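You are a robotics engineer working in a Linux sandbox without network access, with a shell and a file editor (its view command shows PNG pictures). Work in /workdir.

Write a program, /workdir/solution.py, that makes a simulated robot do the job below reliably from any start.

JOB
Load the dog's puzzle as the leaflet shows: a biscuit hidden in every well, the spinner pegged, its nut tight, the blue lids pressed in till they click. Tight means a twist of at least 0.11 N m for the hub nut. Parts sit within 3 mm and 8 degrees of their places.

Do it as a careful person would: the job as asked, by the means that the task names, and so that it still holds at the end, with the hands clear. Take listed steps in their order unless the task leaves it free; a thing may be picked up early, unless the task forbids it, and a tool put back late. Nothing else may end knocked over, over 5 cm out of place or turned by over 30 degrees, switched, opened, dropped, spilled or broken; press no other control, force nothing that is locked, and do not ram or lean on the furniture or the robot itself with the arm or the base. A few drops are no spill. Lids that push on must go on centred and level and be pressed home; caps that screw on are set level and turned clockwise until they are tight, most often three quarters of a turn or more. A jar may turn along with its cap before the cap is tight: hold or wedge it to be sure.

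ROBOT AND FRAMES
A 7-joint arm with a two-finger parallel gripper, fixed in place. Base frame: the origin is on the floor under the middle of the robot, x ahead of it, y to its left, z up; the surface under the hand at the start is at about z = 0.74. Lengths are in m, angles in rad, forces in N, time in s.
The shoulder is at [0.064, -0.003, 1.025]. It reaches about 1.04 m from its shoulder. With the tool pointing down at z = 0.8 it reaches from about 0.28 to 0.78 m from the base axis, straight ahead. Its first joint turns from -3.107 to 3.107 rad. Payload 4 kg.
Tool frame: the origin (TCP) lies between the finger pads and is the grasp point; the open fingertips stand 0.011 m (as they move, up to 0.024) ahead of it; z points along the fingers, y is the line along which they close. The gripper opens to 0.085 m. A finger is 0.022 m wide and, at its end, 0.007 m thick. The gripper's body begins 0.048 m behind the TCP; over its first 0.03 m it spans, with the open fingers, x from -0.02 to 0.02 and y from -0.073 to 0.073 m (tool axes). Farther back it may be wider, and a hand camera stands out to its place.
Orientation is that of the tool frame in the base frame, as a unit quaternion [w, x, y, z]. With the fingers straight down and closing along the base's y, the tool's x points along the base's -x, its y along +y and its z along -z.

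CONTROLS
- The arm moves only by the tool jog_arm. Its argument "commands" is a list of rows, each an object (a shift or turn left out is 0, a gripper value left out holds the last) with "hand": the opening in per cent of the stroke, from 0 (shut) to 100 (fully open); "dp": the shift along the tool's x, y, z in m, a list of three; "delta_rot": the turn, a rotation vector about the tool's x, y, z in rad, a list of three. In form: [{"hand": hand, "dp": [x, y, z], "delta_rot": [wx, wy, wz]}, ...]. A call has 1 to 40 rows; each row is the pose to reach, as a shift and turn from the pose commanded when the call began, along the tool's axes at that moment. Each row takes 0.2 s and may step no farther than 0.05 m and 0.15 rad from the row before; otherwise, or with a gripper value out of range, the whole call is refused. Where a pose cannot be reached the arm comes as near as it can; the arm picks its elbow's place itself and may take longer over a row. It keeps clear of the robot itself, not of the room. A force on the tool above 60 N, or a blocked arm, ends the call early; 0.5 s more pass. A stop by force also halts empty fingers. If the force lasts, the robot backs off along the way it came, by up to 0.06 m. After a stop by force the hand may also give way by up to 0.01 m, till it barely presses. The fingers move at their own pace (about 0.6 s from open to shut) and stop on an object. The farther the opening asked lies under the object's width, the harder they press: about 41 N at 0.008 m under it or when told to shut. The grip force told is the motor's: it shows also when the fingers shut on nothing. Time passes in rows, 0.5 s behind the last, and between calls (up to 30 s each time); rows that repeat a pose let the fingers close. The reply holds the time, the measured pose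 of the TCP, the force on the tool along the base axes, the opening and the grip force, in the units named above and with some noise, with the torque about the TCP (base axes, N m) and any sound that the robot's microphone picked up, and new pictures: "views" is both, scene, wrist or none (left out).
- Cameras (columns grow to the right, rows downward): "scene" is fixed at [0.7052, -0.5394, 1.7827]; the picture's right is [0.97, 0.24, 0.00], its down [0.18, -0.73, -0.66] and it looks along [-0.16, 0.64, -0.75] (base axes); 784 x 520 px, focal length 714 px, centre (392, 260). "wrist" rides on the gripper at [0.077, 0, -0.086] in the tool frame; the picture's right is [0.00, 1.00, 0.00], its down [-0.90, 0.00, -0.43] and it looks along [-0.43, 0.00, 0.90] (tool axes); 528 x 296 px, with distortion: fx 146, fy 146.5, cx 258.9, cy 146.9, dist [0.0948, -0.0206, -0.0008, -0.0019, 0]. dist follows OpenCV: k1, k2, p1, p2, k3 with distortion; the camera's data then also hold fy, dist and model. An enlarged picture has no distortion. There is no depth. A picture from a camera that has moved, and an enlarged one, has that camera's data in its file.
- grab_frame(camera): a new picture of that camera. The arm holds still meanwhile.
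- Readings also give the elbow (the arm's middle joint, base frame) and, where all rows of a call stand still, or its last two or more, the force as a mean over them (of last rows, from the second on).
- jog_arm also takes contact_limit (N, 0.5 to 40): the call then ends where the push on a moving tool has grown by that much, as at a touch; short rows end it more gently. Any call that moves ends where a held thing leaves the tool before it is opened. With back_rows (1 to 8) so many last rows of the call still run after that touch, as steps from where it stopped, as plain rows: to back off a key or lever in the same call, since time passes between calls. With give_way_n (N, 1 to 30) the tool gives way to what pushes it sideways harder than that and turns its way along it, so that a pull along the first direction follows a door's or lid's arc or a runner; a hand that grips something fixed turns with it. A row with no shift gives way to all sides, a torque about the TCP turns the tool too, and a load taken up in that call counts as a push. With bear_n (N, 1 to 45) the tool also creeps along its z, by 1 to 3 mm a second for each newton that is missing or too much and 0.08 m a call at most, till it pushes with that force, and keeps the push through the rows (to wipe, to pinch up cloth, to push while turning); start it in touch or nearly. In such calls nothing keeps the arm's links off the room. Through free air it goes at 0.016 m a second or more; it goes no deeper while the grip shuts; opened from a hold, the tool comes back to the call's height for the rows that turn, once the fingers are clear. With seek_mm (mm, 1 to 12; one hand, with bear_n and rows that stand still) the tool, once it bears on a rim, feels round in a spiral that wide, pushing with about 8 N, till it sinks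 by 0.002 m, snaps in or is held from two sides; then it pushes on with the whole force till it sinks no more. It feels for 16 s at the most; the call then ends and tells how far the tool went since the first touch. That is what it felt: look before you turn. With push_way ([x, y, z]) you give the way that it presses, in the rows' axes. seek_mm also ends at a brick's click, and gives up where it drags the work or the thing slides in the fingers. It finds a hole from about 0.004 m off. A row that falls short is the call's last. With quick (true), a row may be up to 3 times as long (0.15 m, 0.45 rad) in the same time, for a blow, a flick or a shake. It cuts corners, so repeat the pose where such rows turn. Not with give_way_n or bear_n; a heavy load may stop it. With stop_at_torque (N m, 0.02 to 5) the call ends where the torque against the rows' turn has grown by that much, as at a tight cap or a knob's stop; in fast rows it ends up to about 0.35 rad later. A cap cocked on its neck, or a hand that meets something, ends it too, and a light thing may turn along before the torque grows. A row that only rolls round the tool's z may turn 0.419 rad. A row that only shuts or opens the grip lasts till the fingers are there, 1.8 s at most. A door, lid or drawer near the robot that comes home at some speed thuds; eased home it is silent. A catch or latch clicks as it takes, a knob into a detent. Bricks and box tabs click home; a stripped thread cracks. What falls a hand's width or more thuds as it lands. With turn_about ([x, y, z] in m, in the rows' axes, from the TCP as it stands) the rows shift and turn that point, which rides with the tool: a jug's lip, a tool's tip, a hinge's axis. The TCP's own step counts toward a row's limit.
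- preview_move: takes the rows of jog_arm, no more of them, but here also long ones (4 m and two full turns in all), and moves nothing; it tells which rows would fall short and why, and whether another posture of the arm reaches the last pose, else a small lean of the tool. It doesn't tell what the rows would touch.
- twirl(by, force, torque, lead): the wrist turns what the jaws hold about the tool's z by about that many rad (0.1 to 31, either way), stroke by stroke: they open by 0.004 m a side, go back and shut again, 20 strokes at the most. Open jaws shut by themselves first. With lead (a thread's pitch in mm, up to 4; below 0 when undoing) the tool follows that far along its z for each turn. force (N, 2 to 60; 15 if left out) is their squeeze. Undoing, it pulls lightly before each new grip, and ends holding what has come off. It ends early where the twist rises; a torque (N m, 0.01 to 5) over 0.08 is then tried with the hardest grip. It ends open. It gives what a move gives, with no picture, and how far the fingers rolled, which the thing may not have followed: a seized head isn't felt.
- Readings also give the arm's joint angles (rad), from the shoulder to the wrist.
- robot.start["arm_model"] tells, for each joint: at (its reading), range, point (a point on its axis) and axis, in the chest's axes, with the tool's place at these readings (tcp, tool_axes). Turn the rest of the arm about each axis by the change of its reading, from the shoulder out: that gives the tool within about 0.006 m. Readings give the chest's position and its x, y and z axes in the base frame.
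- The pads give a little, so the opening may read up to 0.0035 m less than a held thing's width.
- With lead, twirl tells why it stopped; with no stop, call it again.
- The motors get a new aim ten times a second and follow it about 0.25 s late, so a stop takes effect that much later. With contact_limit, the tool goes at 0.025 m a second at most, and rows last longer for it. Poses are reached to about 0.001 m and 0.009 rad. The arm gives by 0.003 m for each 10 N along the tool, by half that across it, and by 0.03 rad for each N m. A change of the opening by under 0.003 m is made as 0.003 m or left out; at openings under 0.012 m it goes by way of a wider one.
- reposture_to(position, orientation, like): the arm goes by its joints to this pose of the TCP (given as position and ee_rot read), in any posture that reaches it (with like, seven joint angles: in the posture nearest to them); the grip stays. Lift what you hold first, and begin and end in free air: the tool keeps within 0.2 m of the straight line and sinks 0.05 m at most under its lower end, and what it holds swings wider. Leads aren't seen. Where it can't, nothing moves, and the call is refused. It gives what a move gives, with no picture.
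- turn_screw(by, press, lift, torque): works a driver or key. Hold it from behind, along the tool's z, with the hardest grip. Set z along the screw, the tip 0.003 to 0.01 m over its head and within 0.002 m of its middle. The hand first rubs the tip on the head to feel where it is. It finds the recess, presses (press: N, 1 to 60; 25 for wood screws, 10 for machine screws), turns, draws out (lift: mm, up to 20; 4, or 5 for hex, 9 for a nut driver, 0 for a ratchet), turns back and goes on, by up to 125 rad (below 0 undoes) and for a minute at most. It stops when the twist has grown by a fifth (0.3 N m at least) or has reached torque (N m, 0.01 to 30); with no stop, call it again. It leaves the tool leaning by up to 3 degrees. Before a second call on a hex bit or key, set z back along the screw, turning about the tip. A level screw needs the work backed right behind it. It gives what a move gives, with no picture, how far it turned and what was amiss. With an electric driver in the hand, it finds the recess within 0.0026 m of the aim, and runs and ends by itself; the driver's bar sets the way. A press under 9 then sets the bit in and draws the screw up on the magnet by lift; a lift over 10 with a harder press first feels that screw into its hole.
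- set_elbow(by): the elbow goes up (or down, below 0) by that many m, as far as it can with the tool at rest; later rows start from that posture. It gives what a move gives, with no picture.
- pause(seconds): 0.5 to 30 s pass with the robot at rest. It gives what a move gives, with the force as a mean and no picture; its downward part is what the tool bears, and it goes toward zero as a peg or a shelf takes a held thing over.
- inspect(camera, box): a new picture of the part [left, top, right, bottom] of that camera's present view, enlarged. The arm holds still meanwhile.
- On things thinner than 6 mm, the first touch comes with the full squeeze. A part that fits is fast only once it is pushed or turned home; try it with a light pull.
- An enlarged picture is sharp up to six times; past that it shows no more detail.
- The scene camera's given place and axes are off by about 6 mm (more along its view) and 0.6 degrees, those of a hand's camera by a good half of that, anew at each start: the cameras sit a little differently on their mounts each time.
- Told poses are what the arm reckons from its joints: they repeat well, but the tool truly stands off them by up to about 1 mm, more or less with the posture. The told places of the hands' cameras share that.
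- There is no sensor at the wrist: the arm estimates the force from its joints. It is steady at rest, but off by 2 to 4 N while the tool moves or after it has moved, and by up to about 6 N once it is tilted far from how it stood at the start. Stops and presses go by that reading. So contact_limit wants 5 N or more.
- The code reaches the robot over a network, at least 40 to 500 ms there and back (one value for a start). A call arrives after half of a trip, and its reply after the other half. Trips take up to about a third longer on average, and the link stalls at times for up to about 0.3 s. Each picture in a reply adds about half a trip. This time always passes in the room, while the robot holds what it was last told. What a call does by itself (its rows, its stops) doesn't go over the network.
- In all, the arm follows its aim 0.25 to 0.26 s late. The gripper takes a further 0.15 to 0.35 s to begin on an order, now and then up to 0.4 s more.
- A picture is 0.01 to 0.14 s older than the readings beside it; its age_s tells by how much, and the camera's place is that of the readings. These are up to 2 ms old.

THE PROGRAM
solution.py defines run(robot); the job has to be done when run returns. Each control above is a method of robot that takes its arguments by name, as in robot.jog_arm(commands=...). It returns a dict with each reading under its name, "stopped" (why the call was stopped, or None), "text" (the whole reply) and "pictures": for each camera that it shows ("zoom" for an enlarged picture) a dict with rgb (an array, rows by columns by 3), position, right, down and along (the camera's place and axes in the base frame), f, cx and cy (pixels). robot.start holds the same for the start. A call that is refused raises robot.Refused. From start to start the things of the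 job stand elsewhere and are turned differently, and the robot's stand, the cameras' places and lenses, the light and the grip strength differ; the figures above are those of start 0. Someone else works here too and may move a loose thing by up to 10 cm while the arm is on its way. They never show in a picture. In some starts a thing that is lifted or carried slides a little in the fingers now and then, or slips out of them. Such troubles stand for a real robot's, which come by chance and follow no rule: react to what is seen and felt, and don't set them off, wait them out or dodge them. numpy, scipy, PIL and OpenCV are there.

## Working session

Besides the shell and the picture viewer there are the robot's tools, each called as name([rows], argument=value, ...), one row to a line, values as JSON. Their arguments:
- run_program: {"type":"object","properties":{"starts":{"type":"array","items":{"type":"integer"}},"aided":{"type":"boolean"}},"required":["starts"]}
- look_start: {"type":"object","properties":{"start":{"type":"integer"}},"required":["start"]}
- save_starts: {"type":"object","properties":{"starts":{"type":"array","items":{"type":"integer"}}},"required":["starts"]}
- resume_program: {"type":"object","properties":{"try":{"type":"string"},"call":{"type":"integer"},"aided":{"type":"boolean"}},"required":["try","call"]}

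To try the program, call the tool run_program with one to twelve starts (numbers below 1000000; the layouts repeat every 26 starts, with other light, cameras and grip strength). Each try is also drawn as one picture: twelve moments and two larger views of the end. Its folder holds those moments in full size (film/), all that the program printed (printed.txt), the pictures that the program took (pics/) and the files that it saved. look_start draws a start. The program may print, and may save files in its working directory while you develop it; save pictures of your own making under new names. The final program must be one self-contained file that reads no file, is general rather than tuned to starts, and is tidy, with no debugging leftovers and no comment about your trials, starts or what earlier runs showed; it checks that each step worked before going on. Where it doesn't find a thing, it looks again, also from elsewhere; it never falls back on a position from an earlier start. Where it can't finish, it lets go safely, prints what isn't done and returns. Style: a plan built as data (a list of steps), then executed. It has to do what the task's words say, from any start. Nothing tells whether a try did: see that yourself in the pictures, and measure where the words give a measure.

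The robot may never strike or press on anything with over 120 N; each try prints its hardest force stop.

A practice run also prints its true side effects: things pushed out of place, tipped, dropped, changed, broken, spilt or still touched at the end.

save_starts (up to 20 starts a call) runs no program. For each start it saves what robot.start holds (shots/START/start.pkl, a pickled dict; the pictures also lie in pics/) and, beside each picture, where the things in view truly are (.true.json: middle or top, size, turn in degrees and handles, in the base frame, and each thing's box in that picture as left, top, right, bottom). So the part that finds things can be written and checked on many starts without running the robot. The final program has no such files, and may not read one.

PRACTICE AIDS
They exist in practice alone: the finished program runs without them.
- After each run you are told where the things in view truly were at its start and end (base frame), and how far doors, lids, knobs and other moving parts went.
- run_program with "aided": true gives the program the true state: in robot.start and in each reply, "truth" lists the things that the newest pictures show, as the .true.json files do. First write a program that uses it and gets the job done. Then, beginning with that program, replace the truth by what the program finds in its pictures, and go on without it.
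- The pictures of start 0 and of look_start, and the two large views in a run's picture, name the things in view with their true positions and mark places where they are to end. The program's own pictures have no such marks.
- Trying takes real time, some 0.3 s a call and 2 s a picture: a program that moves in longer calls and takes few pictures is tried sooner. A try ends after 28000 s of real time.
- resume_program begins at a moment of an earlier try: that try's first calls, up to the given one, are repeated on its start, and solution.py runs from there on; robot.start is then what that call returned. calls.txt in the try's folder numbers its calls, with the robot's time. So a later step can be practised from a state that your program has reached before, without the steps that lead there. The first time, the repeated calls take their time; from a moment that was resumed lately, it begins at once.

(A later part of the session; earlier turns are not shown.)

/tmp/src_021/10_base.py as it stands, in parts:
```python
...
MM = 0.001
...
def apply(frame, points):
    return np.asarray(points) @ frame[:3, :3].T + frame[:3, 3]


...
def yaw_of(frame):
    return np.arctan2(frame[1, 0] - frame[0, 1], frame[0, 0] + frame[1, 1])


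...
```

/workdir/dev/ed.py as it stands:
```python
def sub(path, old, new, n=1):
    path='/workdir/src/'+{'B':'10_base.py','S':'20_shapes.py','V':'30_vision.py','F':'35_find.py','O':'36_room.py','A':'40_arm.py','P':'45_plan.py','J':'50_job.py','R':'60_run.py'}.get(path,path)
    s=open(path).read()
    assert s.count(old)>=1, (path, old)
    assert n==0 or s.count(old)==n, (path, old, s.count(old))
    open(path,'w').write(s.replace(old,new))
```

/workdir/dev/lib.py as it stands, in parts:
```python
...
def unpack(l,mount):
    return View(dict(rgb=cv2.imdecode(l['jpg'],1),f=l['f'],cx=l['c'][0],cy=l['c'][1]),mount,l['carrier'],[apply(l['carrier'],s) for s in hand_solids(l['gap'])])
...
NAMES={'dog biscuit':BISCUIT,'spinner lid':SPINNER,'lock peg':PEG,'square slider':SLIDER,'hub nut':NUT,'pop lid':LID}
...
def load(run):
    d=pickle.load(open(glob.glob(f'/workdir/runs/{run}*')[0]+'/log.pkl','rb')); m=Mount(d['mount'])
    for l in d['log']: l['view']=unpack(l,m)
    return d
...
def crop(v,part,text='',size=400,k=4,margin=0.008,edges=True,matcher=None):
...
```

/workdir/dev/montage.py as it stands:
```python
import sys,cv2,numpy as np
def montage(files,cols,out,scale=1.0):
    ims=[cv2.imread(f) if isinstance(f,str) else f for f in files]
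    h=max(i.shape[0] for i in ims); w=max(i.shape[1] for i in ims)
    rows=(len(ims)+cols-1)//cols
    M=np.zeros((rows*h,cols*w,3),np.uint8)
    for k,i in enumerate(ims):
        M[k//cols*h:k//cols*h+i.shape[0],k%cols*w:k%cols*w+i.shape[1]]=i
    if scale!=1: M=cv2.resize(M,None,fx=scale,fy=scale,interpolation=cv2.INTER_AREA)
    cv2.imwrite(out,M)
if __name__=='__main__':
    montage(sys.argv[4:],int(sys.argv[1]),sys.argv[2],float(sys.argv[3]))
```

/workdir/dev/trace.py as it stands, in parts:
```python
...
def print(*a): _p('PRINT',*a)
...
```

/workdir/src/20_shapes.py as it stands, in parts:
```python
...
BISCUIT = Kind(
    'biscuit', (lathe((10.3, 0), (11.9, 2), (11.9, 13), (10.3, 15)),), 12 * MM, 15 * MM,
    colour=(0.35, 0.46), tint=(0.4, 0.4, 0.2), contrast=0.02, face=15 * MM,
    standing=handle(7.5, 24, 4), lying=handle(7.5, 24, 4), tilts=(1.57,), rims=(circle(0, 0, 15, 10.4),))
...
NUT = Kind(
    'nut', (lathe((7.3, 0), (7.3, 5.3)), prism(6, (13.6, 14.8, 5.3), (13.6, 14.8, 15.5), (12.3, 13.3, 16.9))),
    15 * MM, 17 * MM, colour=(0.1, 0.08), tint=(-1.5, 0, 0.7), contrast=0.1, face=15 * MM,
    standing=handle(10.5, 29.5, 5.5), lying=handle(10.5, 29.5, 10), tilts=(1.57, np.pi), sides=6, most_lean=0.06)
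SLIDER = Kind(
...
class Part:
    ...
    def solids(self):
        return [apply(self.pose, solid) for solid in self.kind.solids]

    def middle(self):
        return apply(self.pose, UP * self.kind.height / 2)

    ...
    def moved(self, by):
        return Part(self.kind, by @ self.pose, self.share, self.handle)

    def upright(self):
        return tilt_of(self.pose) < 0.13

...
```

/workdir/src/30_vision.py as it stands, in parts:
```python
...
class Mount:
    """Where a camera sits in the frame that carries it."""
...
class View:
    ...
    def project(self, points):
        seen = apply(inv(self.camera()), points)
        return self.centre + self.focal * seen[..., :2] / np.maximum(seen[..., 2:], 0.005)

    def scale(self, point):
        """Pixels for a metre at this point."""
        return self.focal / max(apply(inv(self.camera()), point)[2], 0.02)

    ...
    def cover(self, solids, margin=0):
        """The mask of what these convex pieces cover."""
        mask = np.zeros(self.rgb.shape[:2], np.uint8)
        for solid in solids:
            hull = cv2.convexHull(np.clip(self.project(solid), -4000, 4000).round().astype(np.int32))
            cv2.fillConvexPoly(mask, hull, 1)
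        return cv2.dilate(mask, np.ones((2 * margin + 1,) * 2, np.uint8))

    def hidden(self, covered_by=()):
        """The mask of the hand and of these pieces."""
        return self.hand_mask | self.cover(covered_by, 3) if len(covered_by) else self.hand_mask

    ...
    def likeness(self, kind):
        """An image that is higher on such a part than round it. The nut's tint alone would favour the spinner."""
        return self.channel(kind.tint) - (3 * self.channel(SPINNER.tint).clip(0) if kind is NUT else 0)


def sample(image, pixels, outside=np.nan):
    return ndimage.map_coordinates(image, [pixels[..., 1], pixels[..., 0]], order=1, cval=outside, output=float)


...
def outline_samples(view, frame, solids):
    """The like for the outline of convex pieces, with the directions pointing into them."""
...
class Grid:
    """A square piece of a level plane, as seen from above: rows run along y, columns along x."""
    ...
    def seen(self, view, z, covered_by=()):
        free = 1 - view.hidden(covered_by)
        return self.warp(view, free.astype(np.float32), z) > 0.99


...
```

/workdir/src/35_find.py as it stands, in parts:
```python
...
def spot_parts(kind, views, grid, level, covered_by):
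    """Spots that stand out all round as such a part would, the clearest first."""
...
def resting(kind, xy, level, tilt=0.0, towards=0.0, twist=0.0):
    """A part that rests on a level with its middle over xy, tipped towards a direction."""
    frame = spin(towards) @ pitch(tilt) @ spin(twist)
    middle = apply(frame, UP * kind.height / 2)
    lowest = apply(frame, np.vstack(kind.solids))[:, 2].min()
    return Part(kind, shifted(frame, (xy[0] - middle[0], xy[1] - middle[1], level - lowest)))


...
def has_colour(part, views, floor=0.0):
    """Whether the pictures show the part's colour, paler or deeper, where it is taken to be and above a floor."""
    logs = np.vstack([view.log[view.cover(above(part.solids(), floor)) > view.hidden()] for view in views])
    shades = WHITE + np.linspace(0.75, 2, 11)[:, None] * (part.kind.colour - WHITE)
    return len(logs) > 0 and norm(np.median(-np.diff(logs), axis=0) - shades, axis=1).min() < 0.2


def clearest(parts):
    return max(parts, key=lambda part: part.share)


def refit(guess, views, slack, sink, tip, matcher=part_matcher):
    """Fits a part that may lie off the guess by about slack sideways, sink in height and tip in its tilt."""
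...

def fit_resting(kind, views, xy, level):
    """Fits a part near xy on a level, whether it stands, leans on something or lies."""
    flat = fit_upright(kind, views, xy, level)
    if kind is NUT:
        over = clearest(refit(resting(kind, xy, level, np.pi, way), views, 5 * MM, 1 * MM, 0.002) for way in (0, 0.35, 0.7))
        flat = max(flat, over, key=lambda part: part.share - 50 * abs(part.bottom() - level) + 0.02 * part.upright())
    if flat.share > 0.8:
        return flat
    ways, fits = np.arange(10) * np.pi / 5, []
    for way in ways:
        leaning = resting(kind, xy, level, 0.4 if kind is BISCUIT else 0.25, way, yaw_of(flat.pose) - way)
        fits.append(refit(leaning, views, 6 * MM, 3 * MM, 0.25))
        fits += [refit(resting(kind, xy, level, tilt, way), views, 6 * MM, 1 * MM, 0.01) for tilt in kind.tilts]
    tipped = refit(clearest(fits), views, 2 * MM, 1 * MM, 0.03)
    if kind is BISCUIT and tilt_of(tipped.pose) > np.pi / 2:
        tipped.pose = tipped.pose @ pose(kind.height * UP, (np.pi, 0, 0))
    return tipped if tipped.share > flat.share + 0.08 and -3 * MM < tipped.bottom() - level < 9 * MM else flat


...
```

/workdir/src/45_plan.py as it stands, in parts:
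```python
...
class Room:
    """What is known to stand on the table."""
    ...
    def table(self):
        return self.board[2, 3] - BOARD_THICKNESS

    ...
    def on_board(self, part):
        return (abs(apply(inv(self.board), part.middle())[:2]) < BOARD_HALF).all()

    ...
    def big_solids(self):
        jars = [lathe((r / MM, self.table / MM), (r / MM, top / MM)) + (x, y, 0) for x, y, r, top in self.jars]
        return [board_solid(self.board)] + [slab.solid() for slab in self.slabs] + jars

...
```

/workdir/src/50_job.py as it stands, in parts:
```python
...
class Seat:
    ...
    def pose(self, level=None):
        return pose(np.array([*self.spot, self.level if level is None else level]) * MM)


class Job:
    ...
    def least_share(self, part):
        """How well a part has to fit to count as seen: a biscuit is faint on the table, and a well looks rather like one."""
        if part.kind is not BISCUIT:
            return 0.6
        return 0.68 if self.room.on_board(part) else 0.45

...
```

```bash
cd /workdir; cat dev/t_tipped.py; cat dev/lib.py; cat dev/trace.py; cat dev/mkres.py; cat dev/build.py; cat dev/drops.py
```

```text
exec(open('lib.py').read())
cases=pickle.load(open('/workdir/tmp/tipped.pkl','rb')); rng=np.random.default_rng(0); tot=[0,0]
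for c in cases:
    m=Mount(c['mount']); vs=[unpack(l,m) for l in c['L']]; t=c['t']; k=NAMES[t['name']]; P=np.array(t['centre']); room=Room(c['L'][0]['board']); t0=time.time()
    if c['tag']=='search_near':
        f=[p for p in find_parts(k,vs,Grid(P,0.07,2*MM),room.table,room.big_solids(),True) if norm(p.middle()-P)<0.04]
    else:
        f=[fit_resting(k,vs[:1],P[:2]+12*MM*heading(a)[:2],room.table) for a in (0,2.1,4.2)]
    ok=[norm(p.middle()-P)<0.004 and abs(np.degrees(tilt_of(p.pose))-t['tilt'])<15 or k is BISCUIT and norm(p.middle()-P)<0.004 for p in f]
    tot[0]+=any(ok) if c['tag']=='search_near' else np.mean(ok); tot[1]+=1
    print(c['run'],c['i'],c['tag'],k.name,t['tilt'],[f"{'OK' if o else 'BAD'} {p.share:.2f} {norm(p.middle()-P)*1000:.0f}" for p,o in zip(f,ok)],f'{time.time()-t0:.1f}s')
print(tot)
import pickle,json,time,glob,sys,os
exec(''.join(open(p).read() for p in sorted(glob.glob('/workdir/src/*.py'))))
sys.path.insert(0,'/workdir/dev')
from montage import montage
np.set_printoptions(precision=4,suppress=True,linewidth=220)
SURVEYS={int(p.split('start')[-1]):p for p in sorted(glob.glob('/workdir/runs/009_*')+glob.glob('/workdir/runs/010_*'))}
def unpack(l,mount):
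    return View(dict(rgb=cv2.imdecode(l['jpg'],1),f=l['f'],cx=l['c'][0],cy=l['c'][1]),mount,l['carrier'],[apply(l['carrier'],s) for s in hand_solids(l['gap'])])
def survey(i):
    d=pickle.load(open(SURVEYS[i]+'/log.pkl','rb')); m=Mount(d['mount'])
    V={}
    for l in d['log']: V.setdefault(l['tag'],[]).append(unpack(l,m))
    return d['board'],V
def truth(i): return json.load(open(f'/workdir/shots/{i}/pics/000_scene.true.json'))['things']
def bgr(v): return np.ascontiguousarray(v.rgb[...,::-1])
NAMES={'dog biscuit':BISCUIT,'spinner lid':SPINNER,'lock peg':PEG,'square slider':SLIDER,'hub nut':NUT,'pop lid':LID}
def true_parts(i):
    out=[]
    for line_ in open(SURVEYS[i]+'/printed.txt'): pass
    return [(NAMES[t['name']],t) for t in truth(i) if t['name'] in NAMES]
def load(run):
    d=pickle.load(open(glob.glob(f'/workdir/runs/{run}*')[0]+'/log.pkl','rb')); m=Mount(d['mount'])
    for l in d['log']: l['view']=unpack(l,m)
    return d
def draw(v,frame,solids,rims=None,k=2,im=None):
    im=cv2.resize(bgr(v),None,fx=k,fy=k,interpolation=cv2.INTER_CUBIC) if im is None else im
    px=outline_samples(v,frame,solids)[1] if solids else np.zeros((0,2))
    if rims is not None and len(rims): px=np.vstack([px,rim_samples(v,frame,np.vstack(rims))[1]])
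    for u in px.clip(-1e4,1e4): cv2.circle(im,tuple(int(round(x*16)) for x in (u+0.5)*k-0.5),14,(255,0,255),-1,cv2.LINE_AA,4)
    return im
def label(im,t):
    im=im.copy(); cv2.putText(im,str(t),(4,16),0,0.5,(0,0,0),3); cv2.putText(im,str(t),(4,16),0,0.5,(0,255,255),1); return im
KIND={k.name:k for k in KINDS}
def show(d,idx,cols=3,scale=1.0,marks=True,k=1):
    ims=[]
    for i in idx:
        l=d['log'][i]; v=l['view']; im=cv2.resize(bgr(v),None,fx=k,fy=k,interpolation=cv2.INTER_CUBIC)
        if marks and l.get('held'):
            kk=KIND[l['held'][0]]; im=draw(v,v.carrier@l['held'][1],kk.solids,kk.rims,k,im)
        ims.append(label(im,f"{i} {l['tag']}"))
    montage(ims,cols,'/workdir/tmp/m.png',scale)
def crop(v,part,text='',size=400,k=4,margin=0.008,edges=True,matcher=None):
    kind=part.kind; frame=part.pose
    im=draw(v,frame,kind.solids,kind.rims,k)
    if edges:
        e=(matcher or part_matcher)(v,kind)(frame,1*MM); px=v.project(apply(frame,e.points))-e.misses(frame)[:,None]*e.across
        for u in px: cv2.circle(im,tuple(int(round(x*16)) for x in (u+0.5)*k-0.5),16,(0,255,0),-1,cv2.LINE_AA,4)
    c=(v.project(part.middle())*k); h=int(v.scale(part.middle())*(max(kind.radius,kind.height/2)+margin)*k)
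    im=cv2.getRectSubPix(im,(2*h,2*h),(float(c[0]),float(c[1])))
    return label(cv2.resize(im,(size,size),interpolation=cv2.INTER_AREA),text)
import pickle as _pk, time as _t, sys as _sys, traceback as _tb
np.set_printoptions(precision=3,suppress=True,linewidth=200)
_LOG=[]; _J=[None]; _D=[0]; _T=[0.0]; _OUT=[]
def _p(*a): _OUT.append('  '*_D[0]+' '.join(str(x) for x in a))
def _mm(f): return f'{(f[:3,3]*1000).round(1)} {np.degrees(turn_of(f)).round(1)}'
def _show(x):
    if isinstance(x,Part): return f'<{x.kind.name} {_mm(x.pose)} {x.share:.2f}>'
    if isinstance(x,Seat): return f'{x.kind.name}@{x.spot}'
    if isinstance(x,Kind): return x.name
    if isinstance(x,np.ndarray) and x.shape==(4,4): return _mm(x)
    if isinstance(x,list): return f'[{len(x)}]'
    if callable(x): return ''
    if isinstance(x,float): return f'{x:.4f}'
    return str(x)
def _wrap(name,quiet_in=False):
    f=getattr(Job,name)
    def g(self,*a,**k):
        _J[0]=self; old=list(self.room.loose) if self.room else []
        if not quiet_in: _p(f'{name}',*[_show(x) for x in a],f't={_T[0]:.0f} call={_N[0]}')
        _D[0]+=1; n0=_N[0]
        try: r=f(self,*a,**k)
        finally: _D[0]-=1
        if name=='adopt': _p('adopt',_show(a[1]),_true(a[1]))
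        elif name=='fit_board': _p('fit_board',None if r is None else _mm(inv(a[0])@r))
        elif name in('search_table','search_board_top'):
            for q in self.room.loose:
                if q not in old: _p('   ',_show(q),_true(q) if self.surveys>0 else '')
        elif name=='measure_room':
            _p('    slabs',[(_mm(s.foot),round(s.half_length,2),round(np.degrees(s.slope))) for s in self.room.slabs],'jars',np.array(self.room.jars))
        elif name=='fit_camera': _p('board',_mm(self.room.board),'mount',_mm(inv(CAMERA_MOUNT)@self.arm.mount.frame))
        elif name=='pick' and self.held: _p('held',_mm(self.held.pose@pose(turn=(np.pi,0,0))),'gap',self.arm.gap,'lean',round(np.pi-tilt_of(self.arm.tool),2))
        elif name=='peck': _p('peck',a[1].round(2),_rel(),'F',self.arm.force)
        elif name=='measure_held': _p('measure_held ->',r,_mm(self.held.pose@pose(turn=(np.pi,0,0))),round(self.held.share,2),_true(self.held.moved(self.arm.tool)))
        elif name=='see_seated': _p('see_seated ->',_show(r),_true(r.moved(self.room.board)) if r else '')
        elif name=='lower': _p('lower',r,'off',_mm(inv(a[0])@self.arm.tool),'part',_rel())
        elif r is not None and name!='hover_over': _p(name,'->',_show(r))
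        return r
    setattr(Job,name,g)
def _rel():
    j=_J[0]
    return _mm(inv(j.room.board)@j.arm.tool@j.held.pose) if j and j.held else ''
_TR=[None]
_NM={'dog biscuit':'biscuit','spinner lid':'spinner','lock peg':'peg','square slider':'slider','hub nut':'nut','pop lid':'blue lid'}
def _true(part):
    if not _TR[0]: return ''
    ts=_TR[0]['things'] if isinstance(_TR[0],dict) else _TR[0]
    c=[t for t in ts if _NM.get(t['name'])==part.kind.name and 'centre' in t]
    if not c: return 'true: none'
    t=min(c,key=lambda t:norm(np.array(t['centre'])-part.middle()))
    return f"true-est {((np.array(t['centre'])-part.middle())*1000).round(1)} tilt {t.get('tilt')}"
_QUIET=('search_table','peck','push_down','adopt','fit_board','lower','measure_held','see_seated','choose','feel_in','found_in')
_SKIP=('least_share','travel_over','doubts','ease','release','rule_out','hold_in','travel','rise','covers','look_at_board','check_hold','held_place','follow_board','bring','confirm','let_go','hover_over','balls','go_over','note_loose','lose','examine','settle','close_on','found_in','push_down')
for _n in [n for n,v in vars(Job).items() if callable(v) and not n.startswith('_') and n not in _SKIP]: _wrap(_n,_n in _QUIET)
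_N=[0]
class _Spy:
    def __init__(s,r): s.r=r; s.start=r.start; s.Refused=r.Refused
    def __getattr__(s,name):
        f=getattr(s.r,name)
        def g(**k):
            _N[0]+=1
            try: r=f(**k)
            except s.Refused as e: _p('REFUSED',name,e); raise
            _T[0]=r.get('time_s',_T[0])
            if r.get('truth'): _TR[0]=r['truth']
            extra=[l for l in r['text'].split('\n') if l and not l.startswith(('time_s','position','ee_rot','force','mean force','torque','finger_gap','gripper_force','joint','elbow','chest'))]
            if name not in ('inspect','grab_frame') and (extra or 'bear_n' in k):
                j=_J[0]
                if j: c=j.arm.clicks; j.arm.note(r); j.arm.clicks=c
                _p('!',_N[0],name,{a:b for a,b in k.items() if a not in('commands','position','orientation','like','push_way')},'F',r['force'],'gap',r['finger_gap'],_rel(),'[S]' if r.get('stopped') else '',' | '.join(extra).replace("the force on the tool changed by as much as was asked; the commanded pose now lies on the row's line, as far along as the tool got",'touch')[:400])
            return r
        return g
_look=Arm.look
def _look2(self,*a,**k):
    v=_look(self,*a,**k); fr=_sys._getframe(1); tag=fr.f_code.co_name
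    if tag=='look_at_board': tag=_sys._getframe(2).f_code.co_name; tag={'measure_room':'calibrate'}.get(tag,tag)
    tag={'survey':'tile','measure_room':'wide'}.get(tag,tag)
    j=_J[0]; v.number=len(_LOG)
    _LOG.append(dict(tag=tag,jpg=cv2.imencode('.png',v.rgb)[1],f=v.focal,c=v.centre,carrier=v.carrier,gap=self.gap,board=j.room.board,call=_N[0],
        held=(j.held.kind.name,j.held.pose) if j.held else None,seated=[(p.kind.name,p.pose) for p in j.room.seated.values()],truth=_TR[0],loose=[(p.kind.name,p.pose) for p in j.room.loose]))
    _p(f'#{v.number} {tag}') if tag not in('tile','wide','calibrate','fit_board') else None
    return v
Arm.look=_look2
_fp=fit_pose
def fit_pose(*a,**k):
    r=_fp(*a,**k); c=_sys._getframe(1).f_code.co_name
    if c in('fit_board',): _p(f'#{len(_LOG)-1} shares',r[1])
    return r
_fs=find_slide
def find_slide(held,view):
    r=_fs(held,view); _p('slide',_mm(inv(held.pose)@r.pose),round(r.share,2)); return r
_ad=Job.adopt
def _ad2(self,part,found,views):
    try: return _ad(self,part,found,views)
    except Trouble: _p('rejected',_show(found),'colour',has_colour(found,views[-1:]),_true(found)); raise
Job.adopt=_ad2
_fm=fit_mount
def fit_mount(*a):
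    r=_fm(*a); _p('mount shares',r[1]); return r
_ls=Job.lose
def _ls2(self,part,why): _p('lose',_show(part),why); return _ls(self,part,why)
Job.lose=_ls2
_SNAP=[]; _PLAN=[None]
def _part(p): return (p.kind.name,p.pose.tolist(),float(p.share),(p.handle.waist,p.handle.width,p.handle.reach))
def _seat(s): return (s.kind.name,s.spot)
_co=carry_out
def _snap(job,step):
    r=job.room
    if r: _SNAP.append(dict(call=_N[0],what=step.what,board=r.board.tolist(),place=r.place.tolist(),home=r.home.tolist(),mount=job.arm.mount.frame.tolist(),
        slabs=[(s.foot.tolist(),float(s.half_length),float(s.slope)) for s in r.slabs],jars=np.array(r.jars).tolist(),loose=[_part(p) for p in r.loose],
        seated=[(_seat(s),_part(p)) for s,p in r.seated.items()],free=[(a.tolist(),b) for a,b in r.free],held=_part(job.held) if job.held else None,grip_gap=float(job.grip_gap),
        ruled_out=[_part(p) for p in job.ruled_out],missing=[_part(p) for p in job.missing],strays=[k.name for k in job.strays],
        clicks_before=[(_seat(s),n) for s,n in job.clicks_before.items()],surveys=job.surveys,clicks=int(job.arm.clicks),aim=job.arm.aim.tolist()))
_mp=make_plan
def make_plan():
    plan=_mp()
    for step in plan:
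        def act(job,*a,_f=step.action,_s=step):
            _snap(job,_s); return _f(job,*a)
        object.__setattr__(step,'action',act)
    return plan
_print=print
def print(*a): _p('PRINT',*a)
_run=run
def run(robot):
    t0=_t.time()
    try: _run(_Spy(robot))
    except Exception: _p('CRASH',_tb.format_exc())
    j=_J[0]
    if j is None: _print('\n'.join(_OUT)); return
    _pk.dump(_SNAP,open('snaps.pkl','wb')); _pk.dump(dict(log=_LOG,mount=j.arm.mount.frame,board=j.room.board if j.room else None),open('log.pkl','wb'))
    open('trace.txt','w').write('\n'.join(_OUT)+f'\nreal {_t.time()-t0:.0f}\n')
    _print('\n'.join(l.strip()[:150] for l in _OUT if 'PRINT' in l or 'CRASH' in l)[-200:])
# python dev/mkres.py RUN CALL [LAST_STEP_WORDS] [extra hook files] : practice program that goes on from a snapshot
import sys,pickle,subprocess,glob
run,call=sys.argv[1],int(sys.argv[2]); last=sys.argv[3] if len(sys.argv)>3 else ''
snaps=pickle.load(open(glob.glob(f'/workdir/runs/{run}*')[0]+'/snaps.pkl','rb'))
st=[s for s in snaps if s['call']<=call][-1]; print('resume at call',st['call'],st['what'])
st=repr(st).replace('np.float64','float')
open('/tmp/exp_state.py','w').write(f'_ST={st}\n_LAST={last!r}\n'+'''
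def run(robot):
    robot.start=dict(robot.pause(seconds=0.5),pictures=robot.grab_frame(camera='wrist')['pictures'])
    job,plan,S=Job(robot),make_plan(),_ST; K={k.name:k for k in KINDS}
    part=lambda t:Part(K[t[0]],np.array(t[1]),t[2],Handle(*t[3]))
    seats={(s.arguments[0].kind.name,s.arguments[0].spot):s.arguments[0] for s in plan if s.arguments}
    job.room=r=Room(np.array(S['board'])); r.place,r.home=np.array(S['place']),np.array(S['home']); job.arm.mount.frame=np.array(S['mount'])
    r.slabs=[Slab(np.array(a),b,c) for a,b,c in S['slabs']]; r.jars=[tuple(j) for j in S['jars']]; r.loose=[part(p) for p in S['loose']]
    r.seated={seats[s]:part(p) for s,p in S['seated']}; r.free=[(np.array(a),b) for a,b in S['free']]
    job.held=part(S['held']) if S['held'] else None; job.grip_gap=S['grip_gap']; job.ruled_out=[part(p) for p in S['ruled_out']]; job.missing=[part(p) for p in S['missing']]
    job.strays={K[n] for n in S['strays']}; job.clicks_before={seats[s]:n for s,n in S['clicks_before']}; job.surveys=S['surveys']; job.arm.clicks=S['clicks']; job.arm.aim=np.array(S['aim'])
    while plan[0].what!=S['what']: plan.pop(0)
    while plan and carry_out(job,plan[0],robot.Refused):
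        if _LAST and _LAST in plan.pop(0).what: print('stopped as asked'); return
        elif not _LAST: plan.pop(0)
    print('left',len(plan))
''')
subprocess.run(['python','/workdir/dev/build.py','/tmp/exp_state.py','/workdir/dev/trace.py',*sys.argv[4:]])
import sys,glob
def build(parts,extra=()):
    s=''.join(open(p).read() for p in parts)
    for e in extra: s=s.rstrip('\n')+'\n\n\n'+open(e).read()
    open('/workdir/solution.py','w').write(s.rstrip('\n')+'\n')
if __name__=='__main__':
    build(sorted(glob.glob('/workdir/src/*.py')),sys.argv[1:])
# practice only: lets one part of each kind fall, to try the recovery
_DROP={'biscuit':[1,4],'peg':[0],'nut':[0],'slider':[0],'blue lid':[1],'spinner':[0]}
_SEEN={}; _RNG=[None]
_hv=Job.set_in
def _hv2(self,seat):
    if _RNG[0] is None: _RNG[0]=np.random.default_rng(int(abs(self.room.board[0,3]*1e6)))
    rng=_RNG[0]; seats=_SEEN.setdefault(seat.kind.name,[]); arm,room=self.arm,self.room
    if seat not in seats:
        seats.append(seat)
        if len(seats)-1 in _DROP[seat.kind.name] and (seat.kind is not SPINNER or rng.random()<0.4):
            over=rng.random()<0.5
            if over:
                goal=room.board@seat.pose(seat.let_go); tool=shifted(best_seating(room,self.held,goal)[1],room.rise(goal))
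                to=tool[:3,3]+(arm.aim[:3,3]-tool[:3,3])/norm(arm.aim[:3,3]-tool[:3,3])*rng.uniform(0,0.07)
                tool=shifted(tool,to-tool[:3,3])
            else:
                tool=shifted(arm.aim,UP*0.03)
                if seat.kind is not SPINNER:
                    tools=[tool_pose(tool[:3,3],y,0.9) for y in YAWS]; c=room.costs(tools,0.05,0*UP)
                    if c.min()<np.inf: tool=tools[c.argmin()]
            with suppress(Trouble):
                self.travel(tool)
                _p('PRINT HOOK drops the',seat.kind.name,'over the board' if over else 'over the table')
                w=self.held.handle.width; arm.open_to(0.05); arm.open_to(w-0.008)
            self.check_hold()
    return _hv(self,seat)
Job.set_in=_hv2
```

```bash
cd /workdir; cp -r src /tmp/src_029; cd dev; python t_tipped.py
```

```text
021_start11 70 search_near peg 82 ['BAD 0.69 16'] 0.8s
021_start11 73 examine peg 82 ['BAD 0.30 19', 'BAD 0.29 17', 'BAD 0.37 5'] 1.1s
021_start11 79 search_near peg 82 [] 1.2s
021_start11 126 examine peg 82 ['BAD 0.44 17', 'BAD 0.35 17', 'BAD 0.42 14'] 1.3s
021_start11 132 search_near peg 82 [] 1.2s
021_start11 179 examine peg 82 ['BAD 0.43 17', 'BAD 0.28 17', 'BAD 0.22 16'] 1.3s
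021_start13 77 search_near peg 82 ['BAD 0.78 18'] 0.8s
021_start13 85 search_near peg 82 ['OK 0.90 1'] 1.1s
021_start13 88 examine peg 82 ['BAD 0.31 17', 'BAD 0.40 20', 'OK 0.41 4'] 1.2s
021_start13 263 examine blue lid 117 ['BAD 0.60 10', 'OK 0.94 3', 'OK 0.92 3'] 1.4s
021_start13 268 search_near blue lid 117 ['OK 0.95 1'] 0.7s
021_start13 287 examine blue lid 117 ['BAD 0.58 9', 'OK 1.00 2', 'OK 1.00 2'] 1.4s
/021_start6 78 search_near peg 82 ['OK 0.90 1'] 0.5s
/021_start6 81 examine peg 82 ['BAD 0.34 19', 'BAD 0.23 16', 'BAD 0.34 9'] 1.0s
/021_start6 87 search_near peg 82 ['OK 0.95 1'] 0.8s
/021_start6 90 examine peg 82 ['BAD 0.52 16', 'BAD 0.19 17', 'BAD 0.25 4'] 1.2s
/021_start7 74 search_near peg 82 [] 1.1s
/021_start7 105 examine peg 82 ['BAD 0.23 20', 'BAD 0.37 16', 'BAD 0.36 18'] 1.1s
/021_start7 111 search_near peg 82 [] 1.3s
/021_start7 116 examine peg 82 ['BAD 0.41 16', 'BAD 0.45 18', 'BAD 0.40 16'] 1.0s
/021_start7 173 search_near nut 90 [] 0.0s
/021_start7 188 examine nut 90 ['BAD 0.39 7', 'BAD 0.35 6', 'BAD 0.15 11'] 1.0s
/021_start7 192 search_near nut 90 [] 0.0s
/021_start7 207 examine nut 90 ['BAD 0.38 7', 'BAD 0.24 6', 'BAD 0.17 11'] 1.0s
/021_start8 72 search_near peg 82 ['BAD 0.78 22', 'OK 1.00 1'] 0.5s
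/021_start8 80 search_near peg 82 ['OK 0.83 1'] 1.0s
/021_start8 83 examine peg 82 ['BAD 0.35 17', 'BAD 0.45 18', 'BAD 0.38 18'] 1.2s
/021_start8 100 search_near nut 148 ['BAD 0.82 6'] 1.2s
/021_start8 103 examine nut 148 ['BAD 0.19 10', 'BAD 0.48 7', 'BAD 0.32 11'] 1.2s
/021_start8 113 search_near nut 90 ['OK 0.90 1'] 1.5s
/021_start8 119 examine nut 90 ['BAD 0.38 7', 'BAD 0.27 8', 'BAD 0.35 7'] 1.1s
028_start11 2 search_near peg 82 ['BAD 0.57 18'] 0.8s
028_start11 13 search_near peg 82 [] 1.0s
[np.float64(8.666666666666666), 33]
```

```bash
cd /workdir; cat > /tmp/e.py <<'EOF'
exec(open('dev/ed.py').read())
sub('F','''def fit_resting(kind, views, xy, level):''','''def likeliest(guesses, views, count):
    """The few guesses whose outlines stand out best, each shifted to where it does."""
    kind, placed = guesses[0].kind, []
    shifts = np.array([(x, y, 0) for x in range(-24, 25, 3) for y in range(-24, 25, 3)]) * MM
    images = [np.where(view.hidden(), np.nan, view.likeness(kind)) for view in views]
    for guess in guesses:
        scores = 0
        for view, image in zip(views, images):
            points, _, inward = (column[::3] for column in outline_samples(view, guess.pose, kind.solids))
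            pixels = view.project(apply(guess.pose, points) + shifts[:, None])
            step = 2.5 * MM * view.scale(guess.middle()) * inward
            rise = (sample(image, pixels + step) - sample(image, pixels - step)) / kind.contrast
            scores += np.nan_to_num(np.tanh(rise / 2)).mean(axis=1)
        placed.append((scores.max(), guess.moved(pose(shifts[scores.argmax()]))))
    return [guess for _, guess in sorted(placed, key=lambda found: -found[0])[:count]]


def fit_resting(kind, views, xy, level):''')
sub('F','''    ways, fits = np.arange(10) * np.pi / 5, []
    for way in ways:
        leaning = resting(kind, xy, level, 0.4 if kind is BISCUIT else 0.25, way, yaw_of(flat.pose) - way)
        fits.append(refit(leaning, views, 6 * MM, 3 * MM, 0.25))
        fits += [refit(resting(kind, xy, level, tilt, way), views, 6 * MM, 1 * MM, 0.01) for tilt in kind.tilts]
    tipped = refit(clearest(fits), views, 2 * MM, 1 * MM, 0.03)
''','''    ways = np.arange(10) * np.pi / 5
    leaning = [resting(kind, xy, level, 0.4 if kind is BISCUIT else 0.25, way, yaw_of(flat.pose) - way) for way in ways]
    fits = [refit(guess, views, 6 * MM, 3 * MM, 0.25) for guess in leaning]
    if kind is BISCUIT:
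        fits += [refit(resting(kind, xy, level, np.pi / 2, way), views, 6 * MM, 1 * MM, 0.01) for way in ways]
    elif kind.tilts:
        lying = [resting(kind, xy, level, tilt, way) for tilt in kind.tilts for way in np.arange(24) * np.pi / 12]
        fits += [refit(guess, views, 3 * MM, 1 * MM, 0.03) for guess in likeliest(lying, views, 8)]
    tipped = refit(clearest(fits), views, 2 * MM, 1 * MM, 0.03)
''')
EOF
python /tmp/e.py; cd dev; python t_tipped.py
```

```text
021_start11 70 search_near peg 82 ['OK 0.90 2', 'OK 0.77 1'] 0.7s
021_start11 73 examine peg 82 ['OK 0.87 2', 'OK 0.87 2', 'OK 0.87 2'] 1.0s
021_start11 79 search_near peg 82 ['OK 0.84 2', 'OK 0.84 2'] 0.9s
021_start11 126 examine peg 82 ['OK 0.93 2', 'OK 0.95 1', 'OK 0.88 2'] 1.1s
021_start11 132 search_near peg 82 ['OK 0.80 1', 'OK 0.80 1'] 1.0s
021_start11 179 examine peg 82 ['OK 0.96 1', 'OK 0.96 1', 'OK 0.96 1'] 1.0s
021_start13 77 search_near peg 82 ['BAD 0.78 18', 'OK 0.85 1'] 0.7s
021_start13 85 search_near peg 82 ['OK 0.90 1', 'OK 0.90 1'] 1.0s
021_start13 88 examine peg 82 ['OK 0.99 1', 'OK 0.99 1', 'OK 0.99 1'] 1.1s
021_start13 263 examine blue lid 117 ['OK 0.92 3', 'OK 0.92 3', 'OK 0.92 3'] 1.3s
021_start13 268 search_near blue lid 117 ['OK 0.98 1'] 0.7s
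021_start13 287 examine blue lid 117 ['OK 0.99 2', 'OK 0.99 2', 'OK 0.99 2'] 1.4s
/021_start6 78 search_near peg 82 ['OK 0.88 1', 'OK 0.88 1'] 0.5s
/021_start6 81 examine peg 82 ['OK 0.89 1', 'OK 0.89 1', 'OK 0.89 1'] 1.0s
/021_start6 87 search_near peg 82 ['OK 0.95 1', 'OK 0.95 2'] 0.8s
/021_start6 90 examine peg 82 ['OK 0.90 2', 'OK 0.90 2', 'OK 0.90 2'] 1.1s
/021_start7 74 search_near peg 82 ['OK 0.74 1'] 1.0s
/021_start7 105 examine peg 82 ['OK 0.98 1', 'OK 0.98 1', 'OK 0.98 1'] 1.0s
/021_start7 111 search_near peg 82 ['OK 0.90 0', 'OK 0.90 0'] 1.1s
/021_start7 116 examine peg 82 ['OK 0.95 1', 'OK 0.95 1', 'OK 0.95 1'] 0.9s
/021_start7 173 search_near nut 90 [] 0.0s
/021_start7 188 examine nut 90 ['OK 0.59 2', 'OK 0.68 2', 'OK 0.68 2'] 1.1s
/021_start7 192 search_near nut 90 [] 0.0s
/021_start7 207 examine nut 90 ['OK 0.61 2', 'OK 0.59 2', 'OK 0.59 2'] 1.1s
/021_start8 72 search_near peg 82 ['OK 1.00 1', 'OK 1.00 1'] 0.5s
/021_start8 80 search_near peg 82 ['OK 0.83 1', 'OK 0.83 1'] 1.0s
/021_start8 83 examine peg 82 ['OK 0.95 1', 'OK 0.95 1', 'OK 0.95 1'] 1.1s
/021_start8 100 search_near nut 148 ['BAD 0.82 6'] 1.2s
/021_start8 103 examine nut 148 ['BAD 0.32 5', 'BAD 0.48 7', 'BAD 0.43 28'] 1.1s
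/021_start8 113 search_near nut 90 ['OK 0.91 1'] 1.3s
/021_start8 119 examine nut 90 ['OK 0.79 1', 'OK 0.79 1', 'OK 0.79 1'] 0.9s
028_start11 2 search_near peg 82 ['OK 0.92 2', 'OK 0.75 2'] 0.7s
028_start11 13 search_near peg 82 ['OK 0.80 1', 'OK 0.80 1'] 1.0s
[np.float64(29.0), 33]
```

```bash
cd /workdir/dev; cat > /tmp/t.py <<'EOF'
exec(open('lib.py').read())
cases=pickle.load(open('/workdir/tmp/tipped.pkl','rb')); ims=[]
for c in cases:
    t=c['t']; k=NAMES[t['name']]
    if k is not NUT: continue
    m=Mount(c['mount']); vs=[unpack(l,m) for l in c['L']];  P=np.array(t['centre']); room=Room(c['L'][0]['board'])
    f=fit_resting(k,vs if c['tag']=='search_near' else vs[:1],P[:2],room.table)
    print(c['run'],c['i'],c['tag'],t,f.share,has_colour(f,vs),has_colour(resting(k,P,room.table),vs), spot_parts(k,vs,Grid(P,0.07,2*MM),room.table,room.big_solids())-P[:2])
    for v in vs[:2] if c['tag']=='search_near' else vs[:1]: ims.append(crop(v,f,f"{c['i']} {f.share:.2f}",300))
montage(ims,4,'/workdir/tmp/m.png',1)
EOF
python /tmp/t.py
```

```text
/021_start7 173 search_near {'name': 'hub nut', 'centre': [0.498, -0.097, 0.755], 'size': [0.03, 0.03, 0.017], 'yaw': -30.0, 'tilt': 90, 'foot_top_z': [0.737, 0.773]} 0.8574468085106384 True False [[0.002 0.002]]
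/021_start7 188 examine {'name': 'hub nut', 'centre': [0.498, -0.097, 0.755], 'size': [0.03, 0.03, 0.017], 'yaw': -30.0, 'tilt': 90, 'foot_top_z': [0.737, 0.773]} 0.5909090909090909 True True [[0. 0.]]
/021_start7 192 search_near {'name': 'hub nut', 'centre': [0.498, -0.097, 0.755], 'size': [0.03, 0.03, 0.017], 'yaw': -30.0, 'tilt': 90, 'foot_top_z': [0.737, 0.773]} 0.8874468085106383 False False [[0.002 0.002]]
/021_start7 207 examine {'name': 'hub nut', 'centre': [0.498, -0.097, 0.755], 'size': [0.03, 0.03, 0.017], 'yaw': -30.0, 'tilt': 90, 'foot_top_z': [0.737, 0.773]} 0.6060606060606061 True True [[0.002 0.   ]]
/021_start8 100 search_near {'name': 'hub nut', 'centre': [0.286, 0.243, 0.755], 'size': [0.03, 0.03, 0.017], 'yaw': 127.0, 'tilt': 148, 'foot_top_z': [0.737, 0.773]} 0.6875 True True [[-0.07  -0.066]
 [ 0.004  0.   ]
 [-0.002 -0.068]
 [-0.062 -0.01 ]
 [-0.036 -0.062]]
/021_start8 103 examine {'name': 'hub nut', 'centre': [0.286, 0.243, 0.755], 'size': [0.03, 0.03, 0.017], 'yaw': 127.0, 'tilt': 148, 'foot_top_z': [0.737, 0.773]} 0.7619047619047619 True True [[-0.006 -0.062]
 [ 0.004 -0.002]
 [-0.07   0.016]]
/021_start8 113 search_near {'name': 'hub nut', 'centre': [0.34, 0.166, 0.755], 'size': [0.03, 0.03, 0.017], 'yaw': 30.0, 'tilt': 90, 'foot_top_z': [0.737, 0.773]} 0.900360144057623 True True [[ 0.     0.002]
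 [-0.056 -0.056]
 [ 0.01  -0.062]
 [-0.062  0.014]
 [ 0.07   0.052]
 [-0.07   0.064]]
/021_start8 119 examine {'name': 'hub nut', 'centre': [0.34, 0.166, 0.755], 'size': [0.03, 0.03, 0.017], 'yaw': 30.0, 'tilt': 90, 'foot_top_z': [0.737, 0.773]} 0.7887323943661971 True True [[-0.002  0.   ]
 [-0.056 -0.068]
 [-0.034 -0.012]]
```

View /workdir/tmp/m.png

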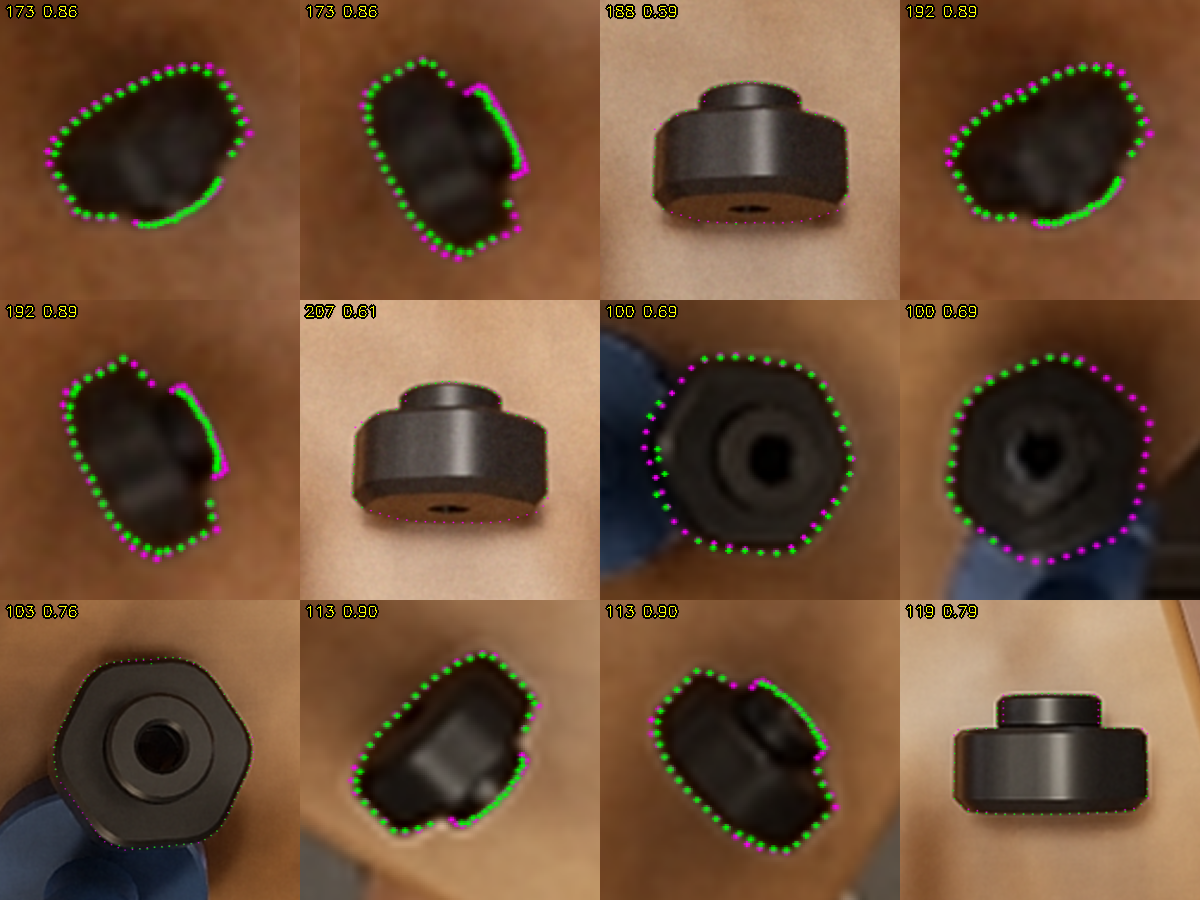

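```bash
cd /workdir/dev; cat > /tmp/t.py <<'EOF'
exec(open('lib.py').read())
cases=pickle.load(open('/workdir/tmp/tipped.pkl','rb')); ims=[]
for c in cases:
    t=c['t']; k=NAMES[t['name']]
    if k is not NUT: continue
    m=Mount(c['mount']); vs=[unpack(l,m) for l in c['L']];  P=np.array(t['centre']); room=Room(c['L'][0]['board'])
    f=fit_resting(k,vs if c['tag']=='search_near' else vs[:1],P[:2],room.table)
    for part in (f,resting(k,P,room.table)):
        logs = np.vstack([view.log[view.cover(part.solids()) > view.hidden()] for view in vs])
        d=-np.diff(logs)
        print(c['i'],np.median(d,axis=0),np.percentile(d,25,axis=0),np.exp(np.median(logs,axis=0))-25)
EOF
python /tmp/t.py; cat t_find4.py
```

```text
173 [0.2813 0.2181] [0.167  0.1162] [41.1121 28.4628 19.0392]
173 [0.326  0.2737] [0.2046 0.1429] [48.007  32.5834 21.5484]
188 [0.1881 0.1277] [0.1367 0.0791] [43.6591 30.6755 21.8406]
188 [0.208  0.1737] [0.1544 0.096 ] [61.0768 38.0365 23.4506]
192 [0.296  0.2255] [0.1666 0.1186] [41.6949 28.9317 19.8396]
192 [0.333  0.2805] [0.2064 0.1412] [49.3778 32.8632 22.1367]
207 [0.1899 0.1346] [0.1383 0.0842] [49.5254 35.3895 24.4076]
207 [0.2138 0.178 ] [0.1546 0.102 ] [68.7716 42.9716 26.1195]
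100 [0.1062 0.1059] [0.0901 0.0842] [34.8857 27.7593 21.9294]
100 [0.1071 0.1071] [0.0921 0.088 ] [35.533  28.1361 22.0069]
103 [0.1048 0.1064] [0.0914 0.0949] [49.9551 41.9932 34.5634]
103 [0.1059 0.1074] [0.092  0.0956] [50.4617 42.2807 34.4992]
113 [0.2167 0.1805] [0.1133 0.1039] [39.1969 28.3567 18.9757]
113 [0.2438 0.2441] [0.1341 0.1157] [53.161  36.5277 24.8333]
119 [0.0997 0.0924] [0.081  0.0715] [39.0856 31.1089 24.5047]
119 [0.1507 0.1338] [0.0887 0.0792] [56.1849 44.6451 28.902 ]
import sys
src=sys.argv[1]
exec(open('lib.py').read().replace('/workdir/src/',src+'/'))
np.set_printoptions(precision=2)
for run in sys.argv[2:]:
    st=int(run.split('start')[1]); c=f'/workdir/tmp/tiles_{run}.pkl'
    if not os.path.exists(c):
        d=pickle.load(open(f'/workdir/runs/{run}/log.pkl','rb')); m=Mount(d['mount']); L=d['log']
        T=[l for l in L if l['tag']=='tile'][:12]; board=T[0]['board']; wide=[unpack(l,m) for l in L if l['tag']=='wide'][:3]
        pickle.dump((T,d['mount'],board,[(s.foot,s.half_length,s.slope) for s in find_slabs(wide,board)],find_jars(wide,board)),open(c,'wb')); del d,L
    T,mount,board,slabs,jars=pickle.load(open(c,'rb')); m=Mount(mount); tiles=[unpack(l,m) for l in T]
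    room=Room(board); room.slabs,room.jars=[Slab(*s) for s in slabs],jars
    grid=Grid(room.place[:3,3],0.56,2*MM); tp=[(NAMES[t['name']],t) for t in truth(st%26) if t['name'] in NAMES]; t0=time.time(); out=[]
    for kind in KINDS:
        found=find_parts(kind,tiles,grid,room.table,room.big_solids(),False)
        real=[];fake=[]
        for k,t in tp:
            if k is kind:
                c=[p.share for p in found if norm(np.array(t['centre'][:2])-p.middle()[:2])<0.008]
                real.append(f"{max(c):.2f}"[1:] if c else f"MISS(t{t['tilt']})")
        for p in found:
            if min(norm(np.array(t['centre'][:2])-p.middle()[:2]) for k,t in tp if k is kind)>=0.008: fake.append(f'{p.share:.2f}'[1:])
        out.append(f"{kind.name[:3]} {' '.join(sorted(real,key=lambda s:(s[0]!='M',s))[:3])}"+(f" FAKE {' '.join(fake)}" if fake else ''))
    print(st,*out,f'{time.time()-t0:.0f}s',sep='|',flush=True)
```

```bash
cd /workdir; cat > /tmp/e.py <<'EOF'
exec(open('dev/ed.py').read())
sub('S','colour=(0.1, 0.08), tint=(-1.5, 0, 0.7)','colour=(0.15, 0.125), tint=(-1.5, 0, 0.7)')
sub('S','tilts=(1.57, np.pi), sides=6','tilts=(0.68, 1.57, 2.7, np.pi), sides=6')
sub('J','''        """How well a part has to fit to count as seen: a biscuit is faint on the table, and a well looks rather like one."""
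        if part.kind is not BISCUIT:
            return 0.6
        return 0.68 if self.room.on_board(part) else 0.45''','''        """How well a part has to fit to count as seen.

        A biscuit is faint on the table, a well looks rather like one, and the end of a lying nut mirrors the table.
        """
        if part.kind is BISCUIT:
            return 0.68 if self.room.on_board(part) else 0.45
        return 0.5 if part.kind is NUT and not part.upright() else 0.6''')
EOF
python /tmp/e.py; cd dev; python t_tipped.py | grep -E "nut|\[np"; ls ../tmp/tiles_* | head -40
```

```text
/021_start7 173 search_near nut 90 ['OK 0.87 1'] 0.6s
/021_start7 188 examine nut 90 ['OK 0.59 2', 'OK 0.68 2', 'OK 0.68 2'] 1.2s
/021_start7 192 search_near nut 90 ['OK 0.89 1'] 0.6s
/021_start7 207 examine nut 90 ['OK 0.61 2', 'OK 0.59 2', 'OK 0.59 2'] 1.2s
/021_start8 100 search_near nut 148 ['BAD 0.82 6'] 1.4s
/021_start8 103 examine nut 148 ['BAD 0.51 3', 'BAD 0.48 7', 'BAD 0.52 3'] 1.4s
/021_start8 113 search_near nut 90 ['OK 0.91 1'] 1.4s
/021_start8 119 examine nut 90 ['OK 0.79 1', 'OK 0.79 1', 'OK 0.79 1'] 1.1s
[np.float64(31.0), 33]
../tmp/tiles_020_start26.pkl
../tmp/tiles_020_start27.pkl
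../tmp/tiles_020_start29.pkl
../tmp/tiles_020_start31.pkl
../tmp/tiles_020_start33.pkl
../tmp/tiles_020_start35.pkl
../tmp/tiles_020_start38.pkl
../tmp/tiles_020_start51.pkl
../tmp/tiles_021_start11.pkl
../tmp/tiles_021_start13.pkl
../tmp/tiles_021_start2.pkl
../tmp/tiles_021_start4.pkl
../tmp/tiles_021_start6.pkl
../tmp/tiles_021_start7.pkl
../tmp/tiles_021_start8.pkl
../tmp/tiles_021_start9.pkl
```

```bash
cd /workdir; cat dev/mkexp.py dev/e_drag.py; echo ----; cat dev/e_tip.py; echo; cat dev/tr.sh; ls runs | tail -20
```

```text
# python dev/mkexp.py RUN LOGINDEX BODY : builds a practice program that restores a rough state from a log entry
import sys,pickle,subprocess,numpy as np
run,i,body=sys.argv[1],int(sys.argv[2]),sys.argv[3]
d=pickle.load(open(f'/workdir/runs/{run}/log.pkl','rb')); l=d['log'][i]
st=dict(board=l['board'].tolist(),mount=d['mount'].tolist(),seated=[(n,p.tolist()) for n,p in l['seated']],loose=[(n,p.tolist()) for n,p in l['loose']])
open('/tmp/exp_state.py','w').write(f'''_ST={st!r}
def restore(robot):
    robot.start=dict(robot.pause(seconds=0.5),pictures=robot.grab_frame(camera='wrist')['pictures'])
    job=Job(robot); job.arm.mount.frame=np.array(_ST['mount']); job.room=room=Room(np.array(_ST['board']))
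    K={{k.name:k for k in KINDS}}
    seats=[s.arguments[0] for s in make_plan() if s.arguments]
    for n,p in _ST['seated']:
        p=np.array(p); s=min([s for s in seats if s.kind is K[n]],key=lambda s:apart(s.pose(),p)); room.seated[s]=Part(K[n],p)
    room.loose=[Part(K[n],np.array(p)) for n,p in _ST['loose']]
    return job,seats
'''+open(body).read())
subprocess.run(['python','/workdir/dev/build.py','/tmp/exp_state.py','/workdir/dev/trace.py'])
def run(robot):
    job,seats=restore(robot); arm,room=job.arm,job.room
    room.slabs=[Slab(pose(np.array(p)*MM,(0,0,np.radians(y))),h,np.radians(s)) for p,y,h,s in SLABS]
    room.loose=[p for p in room.loose if p.kind is not KIND]; room.free=[(np.r_[FREE,room.table],0)]; job.surveys=1
    job.strays.add(KIND); job.missing.append(resting(KIND,AT,room.table))
    step=[s for s in make_plan() if s.what==WHAT][0]
    global ATTEMPTS; ATTEMPTS=5
    print('done',carry_out(job,step,robot.Refused))
----
def touch_at(spot,yaw,lean):
    return tool_pose(spot,yaw,lean)@pose((np.sign(lean)*11*MM,0,-fingertip(0)))
def run(robot):
    job,seats=restore(robot); arm,room=job.arm,job.room
    seat=[s for s in seats if s.kind is BISCUIT and s.spot==SPOT][0]
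    for k in range(3):
        if job.see_seated(seat,True) is not None and room.seated[seat].share>0.72: print('flat'); break
        room.seated.pop(seat,None)
        p=(room.board@seat.pose(seat.level-1.5))[:3,3]
        v=arm.look(resting(BISCUIT,p,p[2]).surroundings(0.02))
        f=clearest(refit(resting(BISCUIT,p,p[2],1.57,w),[v],2*MM,1*MM,0.02) for w in np.arange(8)*np.pi/8)
        print('fit',f.share,apply(inv(room.board),f.middle())*1000)
        axis=np.arctan2(f.pose[1,2],f.pose[0,2]); mid=np.r_[f.middle()[:2],p[2]+20*MM]
        opts=[(touch_at(mid-9*MM*heading(w),w+(lean>0)*np.pi,lean),heading(w),lean) for w in (axis,axis+np.pi) for lean in (0.55,-0.55)]
        costs=room.costs([shifted(t,UP*0.01) for t,_,_ in opts],0,room.rise(pose(mid))); print(costs)
        tool,way,lean=opts[costs.argmin()]
        where=lambda:apply(inv(room.board)@arm.tool,(-np.sign(lean)*11*MM,0,fingertip(0)))*1000
        job.travel(shifted(tool,room.rise(pose(mid))),0)
        job.lower(tool,8*MM); print('down',where(),arm.force)
        arm.jog(line(arm.aim,shifted(tool,way*3*MM-2*MM*UP),1*MM)+line(shifted(tool,way*3*MM-2*MM*UP),shifted(tool,way*16*MM-2*MM*UP),1.5*MM),contact_limit=20); print('pushed',where(),arm.force)
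        arm.look(f.surroundings(0.02))
        arm.move(shifted(arm.aim,UP*0.03),5*MM); arm.look(f.surroundings(0.02))
        job.rise()

#!/bin/bash
# short trace of a run
grep -v -E '^ *#[0-9]+ |adopt|choose|^ *pick |measure_held -> True|lower True|fit_board \[|^ *set_in|^ *slide |feel_in -> True|^    <|bear_n.: 10' /workdir/runs/$1*/trace.txt | cut -c1-${2:-200}
020_start33
020_start35
020_start38
020_start51
021_start11
021_start13
021_start2
021_start4
021_start6
021_start7
021_start8
021_start9
022_start8
023_start8
024_start8
025_start8
026_start8
027_start4
028_start11
029_start7
```

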